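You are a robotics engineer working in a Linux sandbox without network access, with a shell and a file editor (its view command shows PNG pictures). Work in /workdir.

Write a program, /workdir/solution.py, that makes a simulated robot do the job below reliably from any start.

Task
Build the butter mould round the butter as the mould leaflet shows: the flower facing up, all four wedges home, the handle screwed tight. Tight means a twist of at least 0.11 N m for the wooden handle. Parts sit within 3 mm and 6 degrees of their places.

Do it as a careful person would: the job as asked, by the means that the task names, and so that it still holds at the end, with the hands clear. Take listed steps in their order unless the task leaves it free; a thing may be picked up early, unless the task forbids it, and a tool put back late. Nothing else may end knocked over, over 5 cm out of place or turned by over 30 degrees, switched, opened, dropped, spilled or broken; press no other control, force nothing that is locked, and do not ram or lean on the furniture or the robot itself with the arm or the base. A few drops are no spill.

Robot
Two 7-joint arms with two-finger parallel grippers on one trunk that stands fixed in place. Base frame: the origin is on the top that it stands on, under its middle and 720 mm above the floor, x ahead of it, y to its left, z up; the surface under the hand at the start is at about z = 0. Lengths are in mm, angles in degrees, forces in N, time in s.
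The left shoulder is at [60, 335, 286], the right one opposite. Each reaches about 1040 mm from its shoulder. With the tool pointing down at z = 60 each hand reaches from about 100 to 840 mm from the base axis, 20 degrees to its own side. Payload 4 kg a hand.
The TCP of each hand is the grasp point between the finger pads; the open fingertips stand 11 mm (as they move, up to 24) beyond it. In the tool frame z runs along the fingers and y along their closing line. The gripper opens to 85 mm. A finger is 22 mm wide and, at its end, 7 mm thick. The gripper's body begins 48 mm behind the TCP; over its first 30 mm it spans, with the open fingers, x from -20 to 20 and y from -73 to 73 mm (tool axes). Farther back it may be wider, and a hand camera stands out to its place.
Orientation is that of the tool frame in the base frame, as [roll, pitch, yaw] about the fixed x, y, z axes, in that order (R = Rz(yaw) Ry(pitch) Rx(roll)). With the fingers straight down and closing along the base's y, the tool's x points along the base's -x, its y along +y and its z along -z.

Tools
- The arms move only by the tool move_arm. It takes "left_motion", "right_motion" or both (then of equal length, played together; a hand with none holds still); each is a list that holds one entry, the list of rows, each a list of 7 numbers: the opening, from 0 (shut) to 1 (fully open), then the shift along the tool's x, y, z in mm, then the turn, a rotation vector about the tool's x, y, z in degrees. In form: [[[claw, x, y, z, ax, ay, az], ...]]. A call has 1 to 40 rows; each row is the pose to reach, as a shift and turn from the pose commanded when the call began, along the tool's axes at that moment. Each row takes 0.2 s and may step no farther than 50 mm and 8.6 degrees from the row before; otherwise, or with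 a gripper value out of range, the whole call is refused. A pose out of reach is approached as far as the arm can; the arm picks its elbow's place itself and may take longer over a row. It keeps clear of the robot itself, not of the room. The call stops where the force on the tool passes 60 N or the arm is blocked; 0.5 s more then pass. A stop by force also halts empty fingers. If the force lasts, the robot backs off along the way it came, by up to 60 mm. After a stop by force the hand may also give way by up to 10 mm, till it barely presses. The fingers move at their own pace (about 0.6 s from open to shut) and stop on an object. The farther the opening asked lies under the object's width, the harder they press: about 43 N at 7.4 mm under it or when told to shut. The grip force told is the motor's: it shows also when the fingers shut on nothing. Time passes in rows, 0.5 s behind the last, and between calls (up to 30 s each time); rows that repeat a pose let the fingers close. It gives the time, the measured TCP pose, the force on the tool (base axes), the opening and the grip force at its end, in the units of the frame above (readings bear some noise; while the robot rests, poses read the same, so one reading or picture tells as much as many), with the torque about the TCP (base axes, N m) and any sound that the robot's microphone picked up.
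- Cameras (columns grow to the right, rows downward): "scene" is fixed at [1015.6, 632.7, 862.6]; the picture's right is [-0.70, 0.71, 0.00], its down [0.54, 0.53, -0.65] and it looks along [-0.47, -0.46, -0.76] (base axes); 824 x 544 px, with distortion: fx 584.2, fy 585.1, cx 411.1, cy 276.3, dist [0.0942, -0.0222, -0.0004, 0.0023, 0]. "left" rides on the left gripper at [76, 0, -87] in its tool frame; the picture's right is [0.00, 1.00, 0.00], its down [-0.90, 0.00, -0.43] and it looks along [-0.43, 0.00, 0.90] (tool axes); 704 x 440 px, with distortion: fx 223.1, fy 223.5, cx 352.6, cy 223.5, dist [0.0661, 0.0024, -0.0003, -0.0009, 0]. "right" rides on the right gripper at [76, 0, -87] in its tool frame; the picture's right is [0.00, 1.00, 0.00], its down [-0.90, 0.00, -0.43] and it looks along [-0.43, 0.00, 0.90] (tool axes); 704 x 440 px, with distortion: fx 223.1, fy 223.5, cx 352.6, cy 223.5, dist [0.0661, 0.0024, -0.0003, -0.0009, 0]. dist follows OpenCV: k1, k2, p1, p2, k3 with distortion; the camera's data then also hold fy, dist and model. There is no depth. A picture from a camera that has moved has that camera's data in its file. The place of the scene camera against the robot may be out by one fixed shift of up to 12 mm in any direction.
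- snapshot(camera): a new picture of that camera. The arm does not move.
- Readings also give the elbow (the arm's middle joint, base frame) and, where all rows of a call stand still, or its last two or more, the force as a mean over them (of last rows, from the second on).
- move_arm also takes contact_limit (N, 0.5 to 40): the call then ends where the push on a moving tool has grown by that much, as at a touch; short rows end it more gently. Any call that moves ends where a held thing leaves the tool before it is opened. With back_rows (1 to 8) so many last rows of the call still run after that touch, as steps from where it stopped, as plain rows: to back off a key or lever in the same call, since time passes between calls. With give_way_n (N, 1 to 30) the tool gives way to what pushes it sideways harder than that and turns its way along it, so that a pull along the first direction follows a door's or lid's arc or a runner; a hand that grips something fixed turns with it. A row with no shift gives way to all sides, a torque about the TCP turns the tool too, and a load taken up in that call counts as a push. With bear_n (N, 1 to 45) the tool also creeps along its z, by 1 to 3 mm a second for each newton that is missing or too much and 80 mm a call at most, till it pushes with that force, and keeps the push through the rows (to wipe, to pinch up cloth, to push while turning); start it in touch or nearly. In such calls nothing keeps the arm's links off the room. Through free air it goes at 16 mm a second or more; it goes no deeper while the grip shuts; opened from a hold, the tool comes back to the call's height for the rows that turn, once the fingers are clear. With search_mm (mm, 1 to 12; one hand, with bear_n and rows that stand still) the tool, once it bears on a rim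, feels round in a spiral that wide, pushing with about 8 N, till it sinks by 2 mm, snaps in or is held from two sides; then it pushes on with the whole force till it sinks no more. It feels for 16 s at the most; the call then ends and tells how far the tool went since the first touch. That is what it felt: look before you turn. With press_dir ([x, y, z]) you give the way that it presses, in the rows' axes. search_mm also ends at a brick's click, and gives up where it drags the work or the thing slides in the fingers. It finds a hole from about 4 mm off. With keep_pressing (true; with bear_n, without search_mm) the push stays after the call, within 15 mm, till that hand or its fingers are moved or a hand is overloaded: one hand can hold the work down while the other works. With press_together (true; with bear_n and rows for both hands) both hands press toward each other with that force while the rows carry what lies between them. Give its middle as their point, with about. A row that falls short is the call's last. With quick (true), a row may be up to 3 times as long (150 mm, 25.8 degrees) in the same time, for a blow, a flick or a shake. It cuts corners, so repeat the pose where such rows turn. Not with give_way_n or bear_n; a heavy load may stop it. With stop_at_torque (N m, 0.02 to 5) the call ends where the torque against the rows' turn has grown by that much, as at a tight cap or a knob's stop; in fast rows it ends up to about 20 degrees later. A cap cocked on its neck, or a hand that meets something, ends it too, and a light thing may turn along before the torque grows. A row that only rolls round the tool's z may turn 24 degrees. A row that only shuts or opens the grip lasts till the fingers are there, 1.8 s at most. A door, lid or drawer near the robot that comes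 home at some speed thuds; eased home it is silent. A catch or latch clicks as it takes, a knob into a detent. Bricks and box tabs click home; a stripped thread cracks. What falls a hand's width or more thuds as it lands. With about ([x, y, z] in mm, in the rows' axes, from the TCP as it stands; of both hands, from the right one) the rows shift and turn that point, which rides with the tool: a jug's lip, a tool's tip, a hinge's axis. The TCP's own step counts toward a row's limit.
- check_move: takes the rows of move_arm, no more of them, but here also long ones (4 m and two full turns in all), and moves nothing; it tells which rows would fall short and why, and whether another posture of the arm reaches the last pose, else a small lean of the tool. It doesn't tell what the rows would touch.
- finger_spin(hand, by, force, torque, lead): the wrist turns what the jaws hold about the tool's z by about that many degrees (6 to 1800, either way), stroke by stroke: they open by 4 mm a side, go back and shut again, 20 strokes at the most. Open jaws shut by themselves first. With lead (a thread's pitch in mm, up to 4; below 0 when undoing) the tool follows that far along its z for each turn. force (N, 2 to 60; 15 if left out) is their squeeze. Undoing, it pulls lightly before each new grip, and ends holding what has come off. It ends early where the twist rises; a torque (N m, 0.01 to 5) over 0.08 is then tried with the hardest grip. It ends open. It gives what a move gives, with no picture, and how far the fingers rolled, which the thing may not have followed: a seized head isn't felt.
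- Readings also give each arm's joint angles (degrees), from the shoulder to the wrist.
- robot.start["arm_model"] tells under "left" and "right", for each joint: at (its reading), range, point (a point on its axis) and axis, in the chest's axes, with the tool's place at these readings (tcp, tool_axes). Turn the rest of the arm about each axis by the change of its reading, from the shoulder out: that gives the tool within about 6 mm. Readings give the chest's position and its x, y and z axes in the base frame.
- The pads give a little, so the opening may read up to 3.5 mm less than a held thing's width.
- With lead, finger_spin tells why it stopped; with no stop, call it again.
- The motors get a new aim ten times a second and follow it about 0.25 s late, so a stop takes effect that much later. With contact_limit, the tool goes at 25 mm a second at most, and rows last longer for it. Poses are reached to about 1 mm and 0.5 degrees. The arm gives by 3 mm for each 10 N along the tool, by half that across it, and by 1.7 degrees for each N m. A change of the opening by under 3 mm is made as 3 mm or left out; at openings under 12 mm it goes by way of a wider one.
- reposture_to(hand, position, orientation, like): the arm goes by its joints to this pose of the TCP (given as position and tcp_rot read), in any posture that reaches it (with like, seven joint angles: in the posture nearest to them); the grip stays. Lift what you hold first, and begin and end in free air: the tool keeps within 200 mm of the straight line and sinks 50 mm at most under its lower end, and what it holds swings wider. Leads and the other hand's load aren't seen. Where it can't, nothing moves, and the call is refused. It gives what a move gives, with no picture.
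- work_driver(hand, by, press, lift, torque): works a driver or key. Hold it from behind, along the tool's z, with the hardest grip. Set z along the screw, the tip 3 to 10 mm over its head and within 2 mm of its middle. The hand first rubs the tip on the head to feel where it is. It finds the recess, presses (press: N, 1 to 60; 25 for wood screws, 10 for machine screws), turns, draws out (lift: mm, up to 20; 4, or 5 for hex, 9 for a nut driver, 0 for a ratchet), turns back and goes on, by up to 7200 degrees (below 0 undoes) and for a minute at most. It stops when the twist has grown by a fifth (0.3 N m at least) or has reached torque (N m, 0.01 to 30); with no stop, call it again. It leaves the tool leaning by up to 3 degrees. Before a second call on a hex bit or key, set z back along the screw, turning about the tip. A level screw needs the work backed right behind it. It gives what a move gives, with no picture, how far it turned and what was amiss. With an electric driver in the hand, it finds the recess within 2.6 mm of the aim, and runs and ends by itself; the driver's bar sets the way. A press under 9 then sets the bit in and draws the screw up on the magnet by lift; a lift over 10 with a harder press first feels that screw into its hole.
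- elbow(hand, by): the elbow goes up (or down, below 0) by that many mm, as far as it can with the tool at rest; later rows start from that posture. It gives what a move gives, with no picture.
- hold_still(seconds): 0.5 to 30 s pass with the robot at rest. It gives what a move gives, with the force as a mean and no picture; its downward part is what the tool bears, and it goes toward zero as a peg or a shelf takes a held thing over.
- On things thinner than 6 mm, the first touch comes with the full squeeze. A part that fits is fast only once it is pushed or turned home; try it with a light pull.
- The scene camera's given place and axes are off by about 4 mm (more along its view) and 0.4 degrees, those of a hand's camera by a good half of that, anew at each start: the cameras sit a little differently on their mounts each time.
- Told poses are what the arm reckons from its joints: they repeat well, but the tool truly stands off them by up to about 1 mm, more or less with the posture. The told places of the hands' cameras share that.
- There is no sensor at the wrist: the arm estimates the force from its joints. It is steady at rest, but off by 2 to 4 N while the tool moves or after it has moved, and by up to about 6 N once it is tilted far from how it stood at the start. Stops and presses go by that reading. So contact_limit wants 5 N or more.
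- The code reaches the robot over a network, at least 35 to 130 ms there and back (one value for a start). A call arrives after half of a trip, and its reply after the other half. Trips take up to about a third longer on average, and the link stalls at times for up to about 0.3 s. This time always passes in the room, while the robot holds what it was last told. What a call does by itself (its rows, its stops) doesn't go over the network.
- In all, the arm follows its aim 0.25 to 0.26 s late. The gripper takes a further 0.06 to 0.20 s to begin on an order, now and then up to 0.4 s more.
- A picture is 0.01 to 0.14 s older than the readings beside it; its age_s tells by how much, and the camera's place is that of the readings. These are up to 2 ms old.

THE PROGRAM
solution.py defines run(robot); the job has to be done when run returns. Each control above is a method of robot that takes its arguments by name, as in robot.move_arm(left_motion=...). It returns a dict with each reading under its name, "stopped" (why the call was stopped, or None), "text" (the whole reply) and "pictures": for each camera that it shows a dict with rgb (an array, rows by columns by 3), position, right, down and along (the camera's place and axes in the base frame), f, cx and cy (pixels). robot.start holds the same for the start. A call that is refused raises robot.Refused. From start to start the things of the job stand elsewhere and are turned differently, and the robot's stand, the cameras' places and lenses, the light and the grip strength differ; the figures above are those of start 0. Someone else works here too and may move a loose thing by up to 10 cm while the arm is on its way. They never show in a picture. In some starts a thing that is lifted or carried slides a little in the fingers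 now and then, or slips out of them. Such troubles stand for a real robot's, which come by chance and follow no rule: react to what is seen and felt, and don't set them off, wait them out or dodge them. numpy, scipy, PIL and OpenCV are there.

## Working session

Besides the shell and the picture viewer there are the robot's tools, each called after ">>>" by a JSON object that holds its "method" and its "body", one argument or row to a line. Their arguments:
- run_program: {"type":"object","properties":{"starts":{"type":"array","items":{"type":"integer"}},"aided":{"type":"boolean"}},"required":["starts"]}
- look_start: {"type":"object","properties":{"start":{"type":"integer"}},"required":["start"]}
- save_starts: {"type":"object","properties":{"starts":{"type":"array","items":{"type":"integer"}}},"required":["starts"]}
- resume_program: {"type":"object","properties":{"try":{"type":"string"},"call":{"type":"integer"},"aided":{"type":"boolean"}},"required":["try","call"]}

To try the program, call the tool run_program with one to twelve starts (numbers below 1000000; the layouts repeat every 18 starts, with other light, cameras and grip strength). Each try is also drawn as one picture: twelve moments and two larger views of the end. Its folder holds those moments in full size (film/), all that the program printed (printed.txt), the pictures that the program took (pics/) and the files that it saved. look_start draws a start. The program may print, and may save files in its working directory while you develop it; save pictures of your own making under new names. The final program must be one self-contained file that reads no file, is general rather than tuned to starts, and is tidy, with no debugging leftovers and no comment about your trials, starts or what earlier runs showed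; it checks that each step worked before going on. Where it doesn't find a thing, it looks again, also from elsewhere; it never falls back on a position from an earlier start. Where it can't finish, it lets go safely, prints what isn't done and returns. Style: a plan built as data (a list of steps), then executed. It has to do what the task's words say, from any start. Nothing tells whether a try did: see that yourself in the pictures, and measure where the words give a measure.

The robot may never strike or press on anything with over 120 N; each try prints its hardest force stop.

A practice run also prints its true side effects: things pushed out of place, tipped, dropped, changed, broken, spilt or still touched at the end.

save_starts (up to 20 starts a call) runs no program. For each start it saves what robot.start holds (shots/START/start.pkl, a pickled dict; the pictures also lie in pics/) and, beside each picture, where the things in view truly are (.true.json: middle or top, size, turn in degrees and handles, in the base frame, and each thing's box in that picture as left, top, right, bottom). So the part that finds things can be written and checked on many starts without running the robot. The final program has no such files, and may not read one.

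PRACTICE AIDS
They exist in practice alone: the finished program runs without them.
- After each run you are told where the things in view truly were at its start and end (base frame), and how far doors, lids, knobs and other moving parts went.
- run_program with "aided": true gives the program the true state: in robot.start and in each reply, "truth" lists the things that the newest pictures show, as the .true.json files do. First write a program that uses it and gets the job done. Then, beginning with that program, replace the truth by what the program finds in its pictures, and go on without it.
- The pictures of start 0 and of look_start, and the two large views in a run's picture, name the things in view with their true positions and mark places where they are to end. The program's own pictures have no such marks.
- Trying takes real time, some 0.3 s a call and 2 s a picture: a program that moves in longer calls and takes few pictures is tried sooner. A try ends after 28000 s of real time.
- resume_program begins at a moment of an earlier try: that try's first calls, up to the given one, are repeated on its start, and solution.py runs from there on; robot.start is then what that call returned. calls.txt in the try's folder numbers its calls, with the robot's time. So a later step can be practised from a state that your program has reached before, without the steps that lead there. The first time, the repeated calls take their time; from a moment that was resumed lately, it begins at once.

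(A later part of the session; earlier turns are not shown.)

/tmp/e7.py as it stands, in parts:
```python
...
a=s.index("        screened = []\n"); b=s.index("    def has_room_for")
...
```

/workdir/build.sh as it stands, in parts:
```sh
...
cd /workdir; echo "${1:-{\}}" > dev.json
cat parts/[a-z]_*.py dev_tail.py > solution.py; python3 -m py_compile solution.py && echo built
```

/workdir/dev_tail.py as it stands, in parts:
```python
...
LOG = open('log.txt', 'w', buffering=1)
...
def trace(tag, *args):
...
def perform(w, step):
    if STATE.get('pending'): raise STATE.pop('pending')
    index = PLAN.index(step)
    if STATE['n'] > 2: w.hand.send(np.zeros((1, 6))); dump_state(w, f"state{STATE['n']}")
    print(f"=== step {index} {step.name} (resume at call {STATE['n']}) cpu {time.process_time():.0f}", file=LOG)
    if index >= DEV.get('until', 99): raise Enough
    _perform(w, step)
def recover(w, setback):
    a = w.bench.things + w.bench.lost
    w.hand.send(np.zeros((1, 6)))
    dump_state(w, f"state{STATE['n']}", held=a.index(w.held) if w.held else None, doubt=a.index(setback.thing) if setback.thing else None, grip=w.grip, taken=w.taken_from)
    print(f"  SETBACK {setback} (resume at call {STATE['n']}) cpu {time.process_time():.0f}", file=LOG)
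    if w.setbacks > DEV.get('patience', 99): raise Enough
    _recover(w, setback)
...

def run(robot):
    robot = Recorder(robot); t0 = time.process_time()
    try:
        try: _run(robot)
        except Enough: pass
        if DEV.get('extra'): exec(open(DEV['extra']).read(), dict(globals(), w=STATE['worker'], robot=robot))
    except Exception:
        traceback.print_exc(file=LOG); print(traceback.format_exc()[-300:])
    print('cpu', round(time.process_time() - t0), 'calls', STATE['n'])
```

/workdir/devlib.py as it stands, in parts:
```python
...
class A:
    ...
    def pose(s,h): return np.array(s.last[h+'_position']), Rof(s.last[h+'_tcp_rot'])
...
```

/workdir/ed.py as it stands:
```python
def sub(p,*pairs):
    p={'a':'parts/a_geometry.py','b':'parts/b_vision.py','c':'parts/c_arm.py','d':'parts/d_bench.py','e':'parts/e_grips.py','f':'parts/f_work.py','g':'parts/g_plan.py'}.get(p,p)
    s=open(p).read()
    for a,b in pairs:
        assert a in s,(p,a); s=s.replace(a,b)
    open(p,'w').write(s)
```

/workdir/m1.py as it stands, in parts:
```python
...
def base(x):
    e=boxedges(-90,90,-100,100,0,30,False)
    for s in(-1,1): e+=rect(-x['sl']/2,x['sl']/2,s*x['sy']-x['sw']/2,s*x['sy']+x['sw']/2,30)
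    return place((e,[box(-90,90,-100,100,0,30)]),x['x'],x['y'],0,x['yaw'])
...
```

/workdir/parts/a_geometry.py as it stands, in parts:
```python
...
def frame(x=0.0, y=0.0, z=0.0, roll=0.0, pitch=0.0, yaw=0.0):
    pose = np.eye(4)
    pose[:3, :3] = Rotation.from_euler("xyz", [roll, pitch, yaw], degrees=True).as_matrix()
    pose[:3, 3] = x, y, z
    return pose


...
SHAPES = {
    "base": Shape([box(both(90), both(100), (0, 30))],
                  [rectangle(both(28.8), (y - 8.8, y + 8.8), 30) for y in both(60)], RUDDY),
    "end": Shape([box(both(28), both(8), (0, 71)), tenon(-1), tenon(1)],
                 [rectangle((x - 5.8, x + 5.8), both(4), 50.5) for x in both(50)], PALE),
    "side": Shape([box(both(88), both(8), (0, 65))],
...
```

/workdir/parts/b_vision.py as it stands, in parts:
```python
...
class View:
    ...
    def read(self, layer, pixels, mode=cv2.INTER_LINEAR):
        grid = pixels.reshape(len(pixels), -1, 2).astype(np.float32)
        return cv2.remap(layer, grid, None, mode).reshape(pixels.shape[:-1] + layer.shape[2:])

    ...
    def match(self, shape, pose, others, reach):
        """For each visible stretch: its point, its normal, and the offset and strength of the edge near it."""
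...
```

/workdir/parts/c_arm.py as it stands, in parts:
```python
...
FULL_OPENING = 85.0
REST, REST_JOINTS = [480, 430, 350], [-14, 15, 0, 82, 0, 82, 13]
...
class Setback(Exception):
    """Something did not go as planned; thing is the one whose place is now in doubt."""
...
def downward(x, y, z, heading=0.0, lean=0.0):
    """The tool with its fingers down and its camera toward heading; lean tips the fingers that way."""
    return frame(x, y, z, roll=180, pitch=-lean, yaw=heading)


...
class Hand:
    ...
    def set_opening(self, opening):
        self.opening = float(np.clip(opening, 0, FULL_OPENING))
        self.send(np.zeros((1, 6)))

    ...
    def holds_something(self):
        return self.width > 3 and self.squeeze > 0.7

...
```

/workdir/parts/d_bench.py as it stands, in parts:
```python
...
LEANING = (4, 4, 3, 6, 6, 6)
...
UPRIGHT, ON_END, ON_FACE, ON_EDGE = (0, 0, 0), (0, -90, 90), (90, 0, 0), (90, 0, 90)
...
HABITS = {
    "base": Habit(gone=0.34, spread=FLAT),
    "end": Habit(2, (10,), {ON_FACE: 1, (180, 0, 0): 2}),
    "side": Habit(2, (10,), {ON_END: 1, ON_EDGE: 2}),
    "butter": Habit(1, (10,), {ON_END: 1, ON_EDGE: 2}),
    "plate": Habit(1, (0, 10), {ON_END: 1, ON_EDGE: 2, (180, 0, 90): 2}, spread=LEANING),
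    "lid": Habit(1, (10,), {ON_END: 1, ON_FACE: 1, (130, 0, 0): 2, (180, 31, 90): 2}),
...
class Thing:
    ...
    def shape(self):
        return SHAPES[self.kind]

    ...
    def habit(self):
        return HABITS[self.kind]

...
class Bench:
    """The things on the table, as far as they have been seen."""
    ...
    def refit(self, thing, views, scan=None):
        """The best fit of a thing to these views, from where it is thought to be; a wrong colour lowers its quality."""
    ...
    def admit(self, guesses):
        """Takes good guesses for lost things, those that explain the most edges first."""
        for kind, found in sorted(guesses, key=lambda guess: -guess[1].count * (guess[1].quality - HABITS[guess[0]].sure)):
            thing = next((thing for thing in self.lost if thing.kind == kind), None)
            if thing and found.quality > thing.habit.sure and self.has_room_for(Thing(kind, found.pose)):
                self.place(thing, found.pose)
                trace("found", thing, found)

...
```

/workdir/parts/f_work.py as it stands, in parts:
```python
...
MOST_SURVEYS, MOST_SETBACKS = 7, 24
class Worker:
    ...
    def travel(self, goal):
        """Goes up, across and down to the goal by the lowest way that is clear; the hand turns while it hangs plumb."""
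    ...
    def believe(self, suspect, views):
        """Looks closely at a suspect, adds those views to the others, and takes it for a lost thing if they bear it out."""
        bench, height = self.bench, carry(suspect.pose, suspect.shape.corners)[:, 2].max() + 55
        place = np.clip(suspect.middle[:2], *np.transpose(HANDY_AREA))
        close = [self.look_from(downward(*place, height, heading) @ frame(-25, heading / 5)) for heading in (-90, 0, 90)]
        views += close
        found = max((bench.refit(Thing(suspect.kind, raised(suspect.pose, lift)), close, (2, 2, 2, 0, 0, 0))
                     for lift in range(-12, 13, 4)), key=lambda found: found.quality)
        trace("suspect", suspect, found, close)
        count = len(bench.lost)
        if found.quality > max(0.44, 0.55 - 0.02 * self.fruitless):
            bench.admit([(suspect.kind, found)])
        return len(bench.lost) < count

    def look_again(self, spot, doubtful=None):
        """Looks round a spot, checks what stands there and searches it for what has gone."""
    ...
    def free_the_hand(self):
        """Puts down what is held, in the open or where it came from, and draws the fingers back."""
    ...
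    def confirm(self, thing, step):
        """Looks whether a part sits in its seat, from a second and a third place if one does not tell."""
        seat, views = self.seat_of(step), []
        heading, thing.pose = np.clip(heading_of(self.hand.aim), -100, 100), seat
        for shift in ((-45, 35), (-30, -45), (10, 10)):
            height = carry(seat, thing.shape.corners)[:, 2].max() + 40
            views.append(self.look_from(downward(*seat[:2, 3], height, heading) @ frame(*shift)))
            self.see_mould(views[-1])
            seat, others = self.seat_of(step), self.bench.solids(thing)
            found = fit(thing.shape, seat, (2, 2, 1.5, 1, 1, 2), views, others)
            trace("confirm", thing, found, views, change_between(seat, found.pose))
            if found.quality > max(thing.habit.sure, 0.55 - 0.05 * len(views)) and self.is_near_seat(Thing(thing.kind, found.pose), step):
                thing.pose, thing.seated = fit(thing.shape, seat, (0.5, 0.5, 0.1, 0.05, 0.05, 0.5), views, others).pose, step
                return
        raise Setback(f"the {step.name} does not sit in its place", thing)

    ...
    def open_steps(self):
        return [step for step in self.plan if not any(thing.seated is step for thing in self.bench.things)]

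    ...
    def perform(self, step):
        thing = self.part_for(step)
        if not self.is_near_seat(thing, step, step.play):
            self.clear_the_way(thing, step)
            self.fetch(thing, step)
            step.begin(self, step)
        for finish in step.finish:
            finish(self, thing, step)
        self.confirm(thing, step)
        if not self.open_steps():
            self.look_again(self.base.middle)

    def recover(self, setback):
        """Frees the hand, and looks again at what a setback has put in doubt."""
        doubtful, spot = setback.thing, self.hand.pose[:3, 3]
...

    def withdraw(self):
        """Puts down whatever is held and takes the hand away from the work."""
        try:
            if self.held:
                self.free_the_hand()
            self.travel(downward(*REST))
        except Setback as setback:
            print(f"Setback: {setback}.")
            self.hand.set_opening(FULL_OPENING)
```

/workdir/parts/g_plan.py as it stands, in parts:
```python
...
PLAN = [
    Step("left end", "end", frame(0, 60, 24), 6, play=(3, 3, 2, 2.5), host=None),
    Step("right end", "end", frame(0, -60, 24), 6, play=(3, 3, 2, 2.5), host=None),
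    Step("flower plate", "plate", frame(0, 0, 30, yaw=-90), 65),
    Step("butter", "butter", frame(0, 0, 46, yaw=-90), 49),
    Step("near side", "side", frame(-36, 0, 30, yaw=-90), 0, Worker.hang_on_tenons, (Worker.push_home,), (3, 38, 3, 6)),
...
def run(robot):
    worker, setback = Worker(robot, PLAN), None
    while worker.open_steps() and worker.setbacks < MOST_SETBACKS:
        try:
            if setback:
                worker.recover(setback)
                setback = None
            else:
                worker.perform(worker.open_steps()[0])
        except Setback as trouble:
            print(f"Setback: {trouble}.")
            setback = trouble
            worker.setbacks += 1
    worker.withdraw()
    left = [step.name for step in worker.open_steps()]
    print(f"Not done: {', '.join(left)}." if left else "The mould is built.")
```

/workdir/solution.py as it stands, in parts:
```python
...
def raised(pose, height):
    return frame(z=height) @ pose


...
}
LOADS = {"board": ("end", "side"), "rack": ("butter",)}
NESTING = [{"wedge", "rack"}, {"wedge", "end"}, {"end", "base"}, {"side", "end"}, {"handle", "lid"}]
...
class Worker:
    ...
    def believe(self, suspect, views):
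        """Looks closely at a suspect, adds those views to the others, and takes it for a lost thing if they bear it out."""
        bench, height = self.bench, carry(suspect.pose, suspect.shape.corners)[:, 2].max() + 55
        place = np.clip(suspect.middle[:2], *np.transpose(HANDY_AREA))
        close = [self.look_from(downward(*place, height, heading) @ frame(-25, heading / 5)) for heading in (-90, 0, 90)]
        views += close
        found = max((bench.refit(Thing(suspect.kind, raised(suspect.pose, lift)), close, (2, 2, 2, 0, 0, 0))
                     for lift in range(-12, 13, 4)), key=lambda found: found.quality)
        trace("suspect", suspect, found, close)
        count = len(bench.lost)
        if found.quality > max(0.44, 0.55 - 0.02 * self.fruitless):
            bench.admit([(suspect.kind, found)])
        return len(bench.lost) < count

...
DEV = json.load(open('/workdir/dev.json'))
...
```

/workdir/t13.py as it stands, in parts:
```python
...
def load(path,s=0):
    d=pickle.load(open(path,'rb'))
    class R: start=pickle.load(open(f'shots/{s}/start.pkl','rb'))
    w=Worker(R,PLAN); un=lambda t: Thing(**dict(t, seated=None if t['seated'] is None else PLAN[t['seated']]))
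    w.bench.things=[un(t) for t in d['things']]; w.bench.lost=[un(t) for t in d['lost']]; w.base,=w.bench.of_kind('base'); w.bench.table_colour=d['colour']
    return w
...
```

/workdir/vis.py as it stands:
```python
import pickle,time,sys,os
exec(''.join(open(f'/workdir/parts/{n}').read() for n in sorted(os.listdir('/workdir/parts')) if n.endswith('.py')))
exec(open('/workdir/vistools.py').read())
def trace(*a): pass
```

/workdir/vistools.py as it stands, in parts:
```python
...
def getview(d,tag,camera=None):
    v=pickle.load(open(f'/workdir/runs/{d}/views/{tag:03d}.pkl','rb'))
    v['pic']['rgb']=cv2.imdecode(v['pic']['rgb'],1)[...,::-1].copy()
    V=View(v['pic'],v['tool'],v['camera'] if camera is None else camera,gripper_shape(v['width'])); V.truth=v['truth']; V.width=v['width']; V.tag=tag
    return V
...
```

```bash
cd /workdir; grep -n -E "plate" runs/039_start20/log.txt | grep -v -E "base:|review" | cut -c1-230 | head -40; python3 sf.py 039_start20 -c3 -s420x263 20 24 28 >/dev/null 2>&1; cat sf.py | head -30
```

```text
32:  found: plate[468.05 369.83  10.84   0.03  -0.01 -24.54] terr=1.2 q=0.68 l=56 n=667 [468.05 369.83  10.84   0.03  -0.01 -24.54] 
186:=== step 2 flower plate (resume at call 125) cpu 70
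187:  grip: plate[468.05 369.83  10.84   0.03  -0.01 -24.54] terr=1.2 1.40 [ 468.04  369.82   33.94 -179.97   -0.01  -24.54] 76 [500.8  200.39  30.1   -0.03   0.01 -90.28] [500.81 200.38  53.2  179.97   0.01 -90.28] 
192:  inspect: plate[468.05 369.83  10.84   0.03  -0.01 -24.54] terr=1.2 q=0.84 l=82 n=437 [468.15 369.41  10.09  -0.04  -0.04 -24.7 ]  fit#19
200:  SETBACK the plate has slipped (resume at call 136) cpu 71
218:  suspect: plate[ 474.5   340.45   37.35 -169.95    7.75  144.83] terr=1.0 q=0.85 l=75 n=275 [ 474.67  340.43   37.04 -169.28    7.64  144.69]  fit#20
219:  found: plate[ 474.67  340.43   37.04 -169.28    7.64  144.69] terr=0.7 q=0.85 l=75 n=275 [ 474.67  340.43   37.04 -169.28    7.64  144.69] 
225:=== step 2 flower plate (resume at call 154) cpu 84
226:  grip: plate[ 474.65  340.39   37.14 -169.07    7.7   144.72] terr=0.8 1.40 [474.3  341.41  40.32 167.76  27.62 -42.51] 73.60 [483.97 397.93  60.8   82.63  90.     0.  ] [483.55 401.23  60.37 180.   -54.   -82.63] 
232:  inspect: plate[ 474.65  340.39   37.14 -169.07    7.7   144.72] terr=0.8 q=0.82 l=73 n=206 [ 474.8   340.1    36.81 -169.76    7.76  144.86]  fit#21
243:  held: plate[ 483.79  397.76  103.02  -72.13   89.81 -154.47] terr=1.0 q=0.63 l=63 n=81 [ 483.4   398.74  102.3  -105.62   89.61  172.14] 0.78 [-2.42  0.14  0.41 -0.37 -0.31  0.07]  fit#22
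247:  grip: plate[483.97 397.93  60.8   82.63  90.     0.  ] terr=1.4 1.40 [486.78 376.25  72.82 180.    34.   -82.63] 73.60 [380.   670.     0.     0.     0.   136.31] [388.69 661.7   21.86 180.   -56.   136.31] 
255:  inspect: plate[483.97 397.93  60.8   82.63  90.     0.  ] terr=1.4 q=0.35 l=36 n=285 [484.43 397.53  61.5  172.34  89.93  89.49]  fit#23
257:  SETBACK the plate is not where it was (resume at call 180) cpu 94
278:  suspect: plate[ 486.42  381.91   61.28   46.58  -89.97 -129.16] terr=1.1 q=0.64 l=66 n=244 [ 486.46  381.84   60.85 -177.27  -89.97   93.95]  fit#24
279:  found: plate[ 486.46  381.84   60.85 -177.27  -89.97   93.95] terr=0.9 q=0.64 l=66 n=244 [ 486.46  381.84   60.85 -177.27  -89.97   93.95] 
289:=== step 2 flower plate (resume at call 201) cpu 110
290:  grip: plate[486.4  381.76  61.07 171.27 -89.98 105.68] terr=0.9 1.40 [ 483.5   405.56   66.81 -180.    -50.02  -83.06] 73.60 [380.   670.     0.     0.     0.   -43.69] [ 384.16  666.03   23.97 -180.     40.    -43.69] 
299:  inspect: plate[486.4  381.76  61.07 171.27 -89.98 105.68] terr=0.9 q=0.73 l=84 n=267 [486.04 381.92  59.6   16.73 -89.9  -99.94]  fit#25
311:  held: plate[379.09 670.47  41.77   0.08   0.3  -43.56] terr=3.8 q=0.34 l=34 n=178 [379.42 669.83  40.84  -0.01  -0.3  -43.53] 0.73 [ 1.85 -0.08  2.29 -0.25 -2.14  0.09]  fit#26
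315:  grip: plate[380.   670.     0.     0.     0.   -43.69] terr=1.4 1.40 [380.   670.    23.1  180.     0.   -43.69] 76 [499.47 200.1   30.1   -0.03   0.01 -90.3 ] [499.48 200.1   53.2  179.97   0.01 -90.3 ] 
321:  inspect: plate[380.   670.     0.     0.     0.   -43.69] terr=1.4 q=0.78 l=77 n=438 [380.75 669.52   0.46  -0.02  -0.02 -43.88]  fit#27
328:  SETBACK the plate has slipped (resume at call 234) cpu 113
347:  suspect: plate[382.48 668.98   0.39   0.04  -0.   -41.5 ] terr=1.2 q=0.86 l=87 n=699 [382.45 668.9    0.34   0.01  -0.06 -41.48]  fit#28
348:  found: plate[382.45 668.9    0.34   0.01  -0.06 -41.48] terr=1.1 q=0.86 l=87 n=699 [382.45 668.9    0.34   0.01  -0.06 -41.48] 
353:=== step 2 flower plate (resume at call 253) cpu 125
354:  grip: plate[382.43 668.91   0.28   0.04  -0.05 -41.49] terr=1.1 1.40 [ 382.4   668.91   23.38 -179.96   -0.05  -41.49] 76 [499.47 200.1   30.1   -0.03   0.01 -90.3 ] [499.48 200.1   53.2  179.97   0.01 -90.3 ] 
359:  inspect: plate[382.43 668.91   0.28   0.04  -0.05 -41.49] terr=1.1 q=0.78 l=78 n=437 [382.42 668.8    0.84  -0.03  -0.03 -41.51]  fit#29
366:  held: plate[500.46 200.34 124.14  -0.1   -0.23 -90.1 ] terr=1.3 q=0.76 l=76 n=229 [500.37 200.51 123.7    0.01  -0.43 -90.34] 0.77 [-0.16  0.11  0.4   0.43  0.47  0.26]  fit#30
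372:  held: plate[500.63 200.51  99.7   -0.09   0.07 -90.24] terr=1.1 q=0.78 l=78 n=229 [500.69 200.64  99.77   0.01  -0.03 -90.38] 0.78 [-0.08 -0.03 -0.14  0.4   0.18  0.17]  fit#34
383:  confirm: plate[500.13 200.67  30.17  -0.03   0.02 -90.31] terr=1.1 q=0.90 l=90 n=189 [500.16 200.01  30.53  -0.89  -1.08 -90.49] [ 0.5   0.09  0.39 -0.85 -1.11 -0.21]  fit#39
# sf.py dir [-c3] [-f] [-sWxH] items: N = fit overlay, vN = plain view
from vis import *
d=sys.argv[1]; cols=3; full=False; size=(460,300); ims=[]
for a in sys.argv[2:]:
    if a.startswith('-c'): cols=int(a[2:])
    elif a=='-f': full=True
    elif a.startswith('-s'): size=tuple(map(int,a[2:].split('x')))
    elif '_start' in a: d=a
    elif a[0]=='v': ims.append(overlay(getview(d,int(a[1:])),[],size=size,full=True))
    else:
        f=getfit(d,int(a)); ims+=[overlay(v,[(f['shape'],f['pose'])],f['solids'],size,full) for v in f['V']]
sheet(ims,'v/h.png',cols)
```

View /workdir/v/h.png

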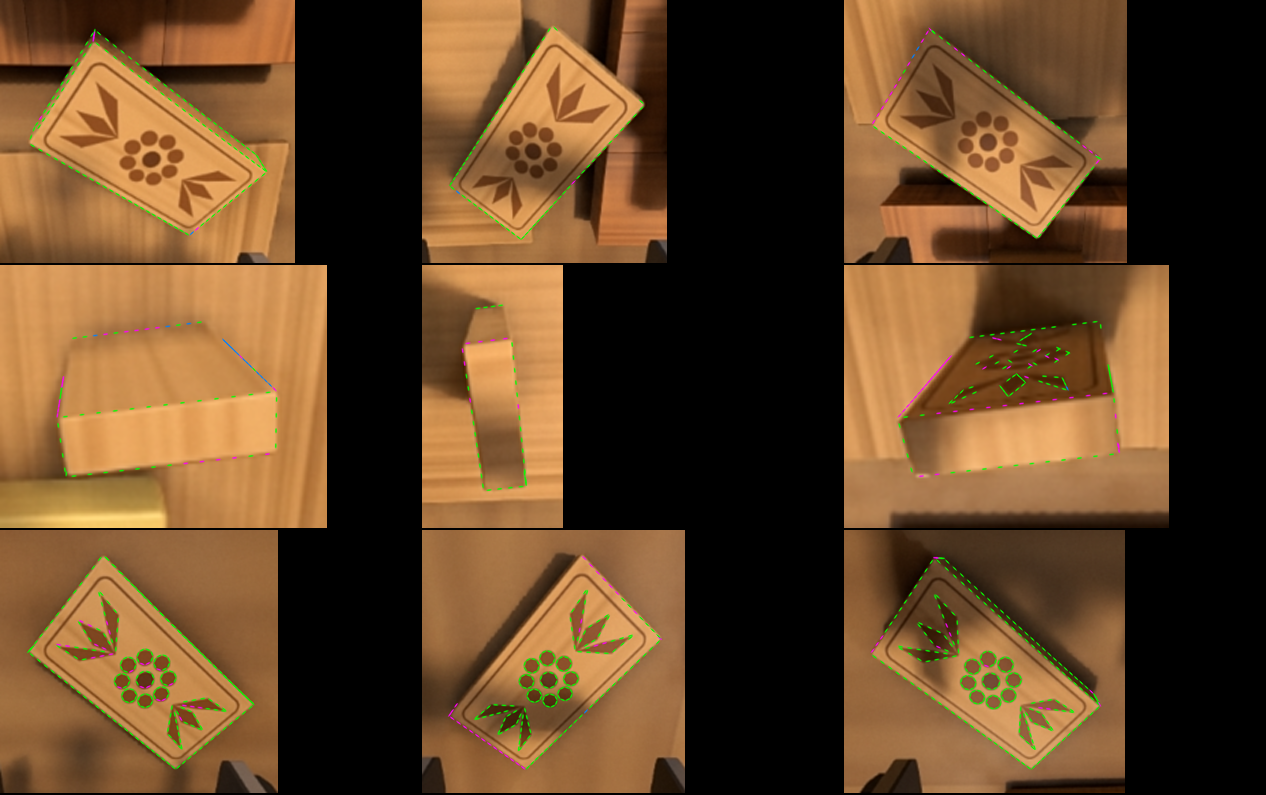

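```bash
cd /workdir; python3 - <<'E'
import glob,re,collections
Q=collections.defaultdict(list)
for f in glob.glob('runs/0[3-4]*/log.txt'):
    for l in open(f):
        m=re.match(r'  (found|review|confirm|inspect): (\w+)\[.*q=([\d.]+) l=(\d+) n=(\d+)',l)
        if m and int(m[5])>25: Q[m[1],m[2]].append(float(m[3]))
import numpy as np
for k in sorted(Q):
    if k[1] in('plate',) or k[0]=='confirm': print(k,len(Q[k]),np.sort(Q[k])[:9],np.median(Q[k]))
E
```

```text
('confirm', 'butter') 18 [0.63 0.69 0.7  0.71 0.72 0.73 0.73 0.74 0.74] 0.745
('confirm', 'end') 39 [0.69 0.71 0.72 0.73 0.75 0.75 0.75 0.75 0.76] 0.79
('confirm', 'handle') 15 [0.51 0.55 0.61 0.62 0.62 0.63 0.63 0.64 0.67] 0.64
('confirm', 'lid') 15 [0.76 0.77 0.78 0.79 0.79 0.8  0.8  0.8  0.8 ] 0.8
('confirm', 'plate') 15 [0.86 0.87 0.87 0.88 0.88 0.88 0.89 0.89 0.89] 0.89
('confirm', 'side') 34 [0.59 0.6  0.61 0.62 0.64 0.67 0.67 0.69 0.69] 0.76
('confirm', 'wedge') 88 [0.23 0.23 0.27 0.29 0.29 0.3  0.31 0.31 0.32] 0.55
('found', 'plate') 29 [0.52 0.53 0.55 0.64 0.64 0.64 0.65 0.68 0.68] 0.82
('inspect', 'plate') 33 [0.14 0.18 0.22 0.32 0.35 0.73 0.75 0.76 0.77] 0.81
('review', 'plate') 38 [0.52 0.53 0.54 0.55 0.59 0.61 0.64 0.65 0.72] 0.795
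```

```bash
cd /workdir; grep -H -E "confirm: wedge" runs/03[6-9]*/log.txt runs/04*/log.txt | sed -E 's/runs\///; s/\/log.txt: *confirm: wedge\[ *([0-9]+)[.0-9]* +([0-9]+)[^]]*\]( terr=[0-9.]+)? (q=[0-9.]+) l=([0-9]+) (n=[0-9]+).*(fit#[0-9]+)/ \1,\2 \4 \6 \7/' | awk '{printf "%s; ", ($1!=p? "\n" $0 : $2" "$3" "$4" "$5); p=$1}'; echo; grep -H -E "(found|review): plate" runs/03*/log.txt runs/04*/log.txt | grep -E "q=0.5" | cut -c1-150
```

```text
036_start34 551,258 q=0.64 n=46 fit#79; 550,138 q=0.60 n=46 fit#90; 450,258 q=0.57 n=45 fit#101; 450,138 q=0.62 n=43 fit#120; 
036_start49 549,259 q=0.55 n=44 fit#77; 550,139 q=0.59 n=41 fit#88; 450,259 q=0.70 n=38 fit#99; 450,139 q=0.68 n=40 fit#110; 
038_start104 551,258 q=0.65 n=61 fit#81; 550,137 q=0.67 n=43 fit#92; 450,258 q=0.66 n=39 fit#103; 450,138 q=0.68 n=39 fit#114; 
038_start112 550,259 q=0.48 n=61 fit#75; 550,259 q=0.53 n=121 fit#77; 551,139 q=0.55 n=48 fit#88; 449,259 q=0.54 n=39 fit#99; 450,139 q=0.54 n=40 fit#110; 
038_start19 549,259 q=0.50 n=38 fit#75; 549,139 q=0.64 n=40 fit#86; 450,259 q=0.55 n=35 fit#105; 449,139 q=0.60 n=36 fit#116; 
038_start35 551,260 q=0.57 n=54 fit#75; 550,141 q=0.60 n=42 fit#86; 450,260 q=0.73 n=41 fit#97; 450,141 q=0.69 n=40 fit#119; 
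039_start20 550,260 q=0.52 n=42 fit#101; 550,140 q=0.58 n=40 fit#112; 450,260 q=0.54 n=37 fit#123; 450,140 q=0.66 n=37 fit#144; 
039_start21 549,259 q=0.42 n=58 fit#84; 549,259 q=0.52 n=105 fit#86; 550,138 q=0.29 n=57 fit#106; 550,138 q=0.36 n=101 fit#108; 550,138 q=0.38 n=161 fit#110; 549,138 q=0.30 n=56 fit#124; 549,138 q=0.29 n=120 fit#126; 549,138 q=0.39 n=160 fit#128; 549,138 q=0.23 n=54 fit#142; 549,138 q=0.31 n=104 fit#144; 549,138 q=0.34 n=175 fit#146; 549,138 q=0.35 n=39 fit#166; 549,138 q=0.31 n=99 fit#168; 549,138 q=0.32 n=166 fit#170; 549,138 q=0.49 n=37 fit#184; 549,138 q=0.36 n=104 fit#186; 549,138 q=0.38 n=147 fit#188; 549,138 q=0.40 n=39 fit#206; 549,138 q=0.23 n=96 fit#208; 549,138 q=0.37 n=174 fit#210; 549,138 q=0.46 n=40 fit#224; 549,138 q=0.38 n=103 fit#226; 549,138 q=0.27 n=167 fit#228; 
039_start22 552,260 q=0.47 n=56 fit#126; 552,260 q=0.55 n=120 fit#128; 551,139 q=0.64 n=54 fit#146; 452,260 q=0.56 n=38 fit#163; 451,139 q=0.59 n=39 fit#178; 
040_start21 549,259 q=0.43 n=46 fit#68; 549,259 q=0.51 n=119 fit#70; 550,139 q=0.57 n=47 fit#81; 449,259 q=0.49 n=38 fit#92; 449,259 q=0.55 n=88 fit#94; 450,139 q=0.62 n=40 fit#115; 
041_start23 550,259 q=0.43 n=45 fit#61; 550,259 q=0.57 n=120 fit#63; 550,139 q=0.58 n=42 fit#74; 450,260 q=0.60 n=43 fit#93; 450,140 q=0.55 n=39 fit#104; 
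runs/033_start17/log.txt:  found: plate[424.13 236.4  147.21  45.5  -56.23 -52.06] terr=422.5 q=0.53 l=4 n=448 [424.13 236.4  147.21  45.5  -56.23 -52
runs/033_start17/log.txt:  review: plate[424.13 236.4  147.21  45.5  -56.23 -52.06] terr=422.5 q=0.54 l=3 n=451 [423.9  236.3  146.69  44.56 -56.85 -5
runs/033_start17/log.txt:  found: plate[371.33 106.64 126.35  84.69   6.55 -91.88] terr=551.7 q=0.55 l=8 n=466 [371.33 106.64 126.35  84.69   6.55 -91
runs/033_start17/log.txt:  review: plate[371.33 106.64 126.35  84.69   6.55 -91.88] terr=551.7 q=0.55 l=7 n=467 [371.25 106.33 125.58  84.7    7.25 -9
runs/033_start17/log.txt:  found: plate[262.02  -7.71 129.28 -85.05 -64.5   -5.63] terr=692.3 q=0.52 l=0 n=377 [262.02  -7.71 129.28 -85.05 -64.5   -5
runs/033_start17/log.txt:  review: plate[262.02  -7.71 129.28 -85.05 -64.5   -5.63] terr=692.3 q=0.53 l=9 n=373 [261.89  -7.72 129.58 -84.97 -64.97  -
runs/034_start17/log.txt:  review: plate[498.36 287.07  51.92 178.34  -4.01 105.78] terr=10.2 q=0.59 l=55 n=426 [499.34 286.3   53.71 177.98  -4.68 10
runs/034_start17/log.txt:  review: plate[498.58 286.58  54.92 177.32  -5.34 104.75] terr=7.2 q=0.52 l=43 n=421 [499.63 286.95  57.62 179.79  -3.7  105
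```

```bash
cd /workdir; python3 - <<'E'
from ed import sub
sub('d',('''{ON_END: 1, ON_EDGE: 2, (180, 0, 90): 2}, spread=LEANING),''','''{ON_END: 1, ON_EDGE: 2, (180, 0, 90): 2}, sure=0.55, gone=0.58, spread=LEANING),'''))
sub('f',('''        """Looks closely at a suspect, adds those views to the others, and takes it for a lost thing if they bear it out."""
        bench, height''','''        """Looks closely at a suspect, and takes it, as it is or turned over, for a lost thing if the new views bear it out."""
        bench, height'''),
('''        trace("suspect", suspect, found, close)
        count = len(bench.lost)
        if found.quality > max(0.44, 0.55 - 0.02 * self.fruitless):
            bench.admit([(suspect.kind, found)])
''','''        trace("suspect", suspect, found, close)
        over = found.pose @ frame(*suspect.shape.middle, roll=180) @ frame(*-suspect.shape.middle)
        fits = [found] + [bench.refit(Thing(suspect.kind, over), close)] * bool(suspect.habit.fallen)
        trace("over", fits[-1])
        count, least = len(bench.lost), max(0.44, 0.55 - 0.02 * self.fruitless)
        bench.admit([(suspect.kind, found) for found in fits if found.quality > least])
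'''),
('''max(thing.habit.sure, 0.55 - 0.05 * len(views))''','''max(thing.habit.gone, 0.55 - 0.05 * len(views))'''),
('''        if not self.open_steps():
            self.look_again(self.base.middle)
''','''        if not self.open_steps():
            self.look_again(self.base.middle)
            if undone := self.open_steps():
                raise Setback(f"the {undone[0].name} has left its place")
'''),
('''    def withdraw(self):
        """Puts down whatever is held and takes the hand away from the work."""
        try:
            if self.held:
                self.free_the_hand()
            self.travel(downward(*REST))
        except Setback as setback:
            print(f"Setback: {setback}.")
            self.hand.set_opening(FULL_OPENING)
''','''    def work(self):
        """Takes the open steps in their order; after a setback it recovers and goes on with the first that is open."""
        setback = None
        while self.open_steps() and self.setbacks < MOST_SETBACKS:
            try:
                if setback:
                    self.recover(setback)
                    setback = None
                else:
                    self.perform(self.open_steps()[0])
            except Setback as trouble:
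                print(f"Setback: {trouble}.")
                setback = trouble
                self.setbacks += 1

    def withdraw(self):
        """Puts down whatever is held and takes the hand away from the work."""
        for _ in range(3):
            try:
                if self.held or self.hand.holds_something():
                    self.free_the_hand()
                return self.travel(downward(*REST))
            except Setback as setback:
                print(f"Setback: {setback}.")
        self.hand.set_opening(FULL_OPENING)
'''))
sub('g',('''    worker, setback = Worker(robot, PLAN), None
    while worker.open_steps() and worker.setbacks < MOST_SETBACKS:
        try:
            if setback:
                worker.recover(setback)
                setback = None
            else:
                worker.perform(worker.open_steps()[0])
        except Setback as trouble:
            print(f"Setback: {trouble}.")
            setback = trouble
            worker.setbacks += 1
''','''    worker = Worker(robot, PLAN)
    try:
        worker.work()
    except Exception as error:
        print(f"The work was broken off: {error!r}.")
'''))
s=open('dev_tail.py').read()
s=s.replace('''def run(robot):
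    robot = Recorder''','''_work = Worker.work
def work(w):
    try: _work(w)
    except Exception:
        traceback.print_exc(file=LOG); raise
Worker.work = work

def run(robot):
    robot = Recorder''')
open('dev_tail.py','w').write(s)
E
cat > t28.py <<'E'
# flips on all stored suspect fits
from vis import *
import glob
for f in sorted(glob.glob('runs/03[4-9]*/fits/*.pkl')+glob.glob('runs/04*/fits/*.pkl')):
    r=pickle.load(open(f,'rb')); d=f.split('/')[1]
    if r['tag']!='suspect' or not HABITS[r['kind']].fallen: continue
    V=[getview(d,t) for t in r['views']]
    for v,c in zip(V,r['cameras']): v.camera=c
    st=pickle.load(open(sorted(glob.glob(f'runs/{d}/state*.pkl'))[0],'rb'))
    b=Bench(); b.table_colour=st['colour']; b.things=[Thing(k,p) for k,p in r['others']]
    sh=SHAPES[r['kind']]; a=b.refit(Thing(r['kind'],r['pose']),V)
    if a.quality<0.45: continue
    o=b.refit(Thing(r['kind'],a.pose@frame(*sh.middle,roll=180)@frame(*-sh.middle)),V); s=HABITS[r['kind']].sure
    print(d,f[-7:-4],r['kind'],f"{a.quality:.2f}/{a.count} over {o.quality:.2f}/{o.count}",'FLIP' if o.quality>.55 and o.count*(o.quality-s)>a.count*(a.quality-s) else '',end='; ')
E
python3 t28.py
```

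```text
034_start17 001 plate 0.65/229 over 0.41/659 ; 034_start17 009 end 0.79/226 over 0.32/232 ; 034_start17 023 plate 0.76/244 over 0.48/440 ; 035_start15 002 lid 0.73/452 over 0.26/307 ; 035_start15 019 handle 0.79/202 over 0.43/217 ; 036_start19 003 end 0.77/473 over 0.64/416 ; 036_start19 005 end 0.82/497 over 0.66/440 ; 036_start19 007 end 0.81/477 over 0.65/426 ; 036_start19 009 end 0.82/477 over 0.65/420 ; 036_start19 011 end 0.82/462 over 0.67/396 ; 036_start35 002 end 0.84/412 over 0.63/342 ; 036_start35 018 lid 0.59/358 over 0.28/307 ; 036_start35 019 lid 0.60/386 over 0.31/308 ; 036_start35 021 lid 0.65/447 over 0.29/307 ; 036_start35 022 lid 0.65/451 over 0.29/308 ; 036_start35 024 lid 0.65/433 over 0.29/308 ; 036_start35 026 lid 0.67/446 over 0.33/306 ; 036_start35 027 lid 0.65/452 over 0.30/309 ; 036_start35 029 lid 0.64/450 over 0.32/307 ; 036_start35 031 lid 0.64/434 over 0.30/309 ; 036_start35 032 lid 0.66/448 over 0.29/308 ; 036_start35 034 lid 0.66/450 over 0.29/307 ; 036_start35 036 lid 0.66/444 over 0.33/307 ; 036_start35 037 lid 0.63/451 over 0.31/309 ; 038_start104 002 end 0.76/393 over 0.59/329 ; 038_start35 099 wedge 0.70/235 over 0.53/234 ; 039_start20 002 end 0.80/389 over 0.60/327 ; 039_start20 011 end 0.81/432 over 0.55/373 ; 039_start20 020 plate 0.85/266 over 0.86/704 FLIP; 039_start20 024 plate 0.64/244 over 0.47/267 ; 039_start20 028 plate 0.86/699 over 0.89/271 ; 039_start20 041 butter 0.83/234 over 0.85/234 FLIP; 039_start20 054 side 0.84/512 over 0.84/512 FLIP; 039_start20 125 wedge 0.69/248 over 0.32/231 ; 039_start21 009 end 0.76/427 over 0.56/359 ; 039_start21 040 side 0.73/660 over 0.73/660 ; 039_start21 041 side 0.78/660 over 0.78/660 ; 039_start21 088 wedge 0.60/132 over 0.48/100 ; 039_start21 111 wedge 0.58/104 over 0.29/119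 ; 039_start21 129 wedge 0.55/94 over 0.22/85 ; 039_start21 147 wedge 0.59/97 over 0.32/108 ; 039_start21 149 wedge 0.58/96 over 0.29/110 ; 039_start21 171 wedge 0.56/106 over 0.27/107 ; 039_start21 189 wedge 0.56/103 over 0.24/113 ; 039_start21 211 wedge 0.61/95 over 0.25/111 ; 039_start21 229 wedge 0.50/107 over 0.22/117 ; 039_start21 230 wedge 0.51/130 over 0.26/131 ; 039_start21 231 wedge 0.53/65 over 0.27/67 ; 039_start21 235 wedge 0.52/90 over 0.25/79 ; 039_start22 002 end 0.85/457 over 0.55/396 ; 039_start22 029 butter 0.76/240 over 0.75/239 ; 039_start22 079 side 0.81/587 over 0.81/587 ; 039_start22 130 wedge 0.74/168 over 0.33/156 ; 039_start22 131 wedge 0.61/167 over 0.30/197 ; 039_start22 148 wedge 0.70/111 over 0.32/103 ; 039_start23 009 end 0.46/287 over 0.43/379 ; 039_start23 010 end 0.74/446 over 0.58/384 ; 039_start23 030 butter 0.79/215 over 0.79/215 FLIP; 039_start23 031 butter 0.56/256 over 0.57/256 FLIP; 039_start23 032 butter 0.79/214 over 0.79/214 ; 039_start23 033 butter 0.46/214 over 0.45/214 ; 039_start23 034 butter 0.76/257 over 0.76/257 ; 039_start23 070 side 0.77/508 over 0.77/508 ; 040_start21 001 end 0.77/392 over 0.46/344 ; 040_start21 002 side 0.75/660 over 0.75/660 FLIP; 040_start21 023 side 0.75/660 over 0.75/660 FLIP; 040_start21 096 wedge 0.64/99 over 0.32/118 ; 040_start21 128 handle 0.67/221 over 0.26/229 ; 041_start23 001 end 0.77/395 over 0.52/329 ; 041_start23 002 butter 0.77/257 over 0.76/257 ; 
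```

```bash
cd /workdir; python3 - <<'E'
from ed import sub
sub('f',('''        found = max((bench.refit(Thing(suspect.kind, raised(suspect.pose, lift)), close, (2, 2, 2, 0, 0, 0))
                     for lift in range(-12, 13, 4)), key=lambda found: found.quality)
        trace("suspect", suspect, found, close)
        over = found.pose @ frame(*suspect.shape.middle, roll=180) @ frame(*-suspect.shape.middle)
        fits = [found] + [bench.refit(Thing(suspect.kind, over), close)] * bool(suspect.habit.fallen)
        trace("over", fits[-1])
''','''        fits = [max((bench.refit(Thing(suspect.kind, raised(suspect.pose, lift)), close, (2, 2, 2, 0, 0, 0))
                     for lift in range(-12, 13, 4)), key=lambda found: found.quality)]
        trace("suspect", suspect, fits[0], close)
        if suspect.kind in ALIKE_TURNED_OVER:
            over = frame(*suspect.shape.middle, roll=180) @ frame(*-suspect.shape.middle)
            fits.append(bench.refit(Thing(suspect.kind, fits[0].pose @ over), close))
            trace("over", fits[-1])
'''))
sub('d',('''LOADS = {"board"''','''ALIKE_TURNED_OVER = ("plate", "end")
LOADS = {"board"'''))
E
cat > final.sh <<'E'
#!/bin/bash
cd /workdir; cat parts/[a-z]_*.py | grep -v -E '^\s*trace\(' > solution.py
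python3 -m py_compile solution.py && echo final built; python3 -m pyflakes solution.py 2>&1 | head; grep -n -E "trace|open\(|DEV" solution.py | grep -v is_open; wc -l solution.py; awk 'length>130' solution.py | wc -l
E
chmod +x final.sh; ./final.sh; awk 'length>120' solution.py | wc -l;  awk 'length>130 {print NR": "length}' solution.py
```

```text
final built
python3.13: No module named pyflakes
1758 solution.py
6
27
944: 133
1022: 135
1081: 131
1379: 133
1458: 134
1564: 138
```

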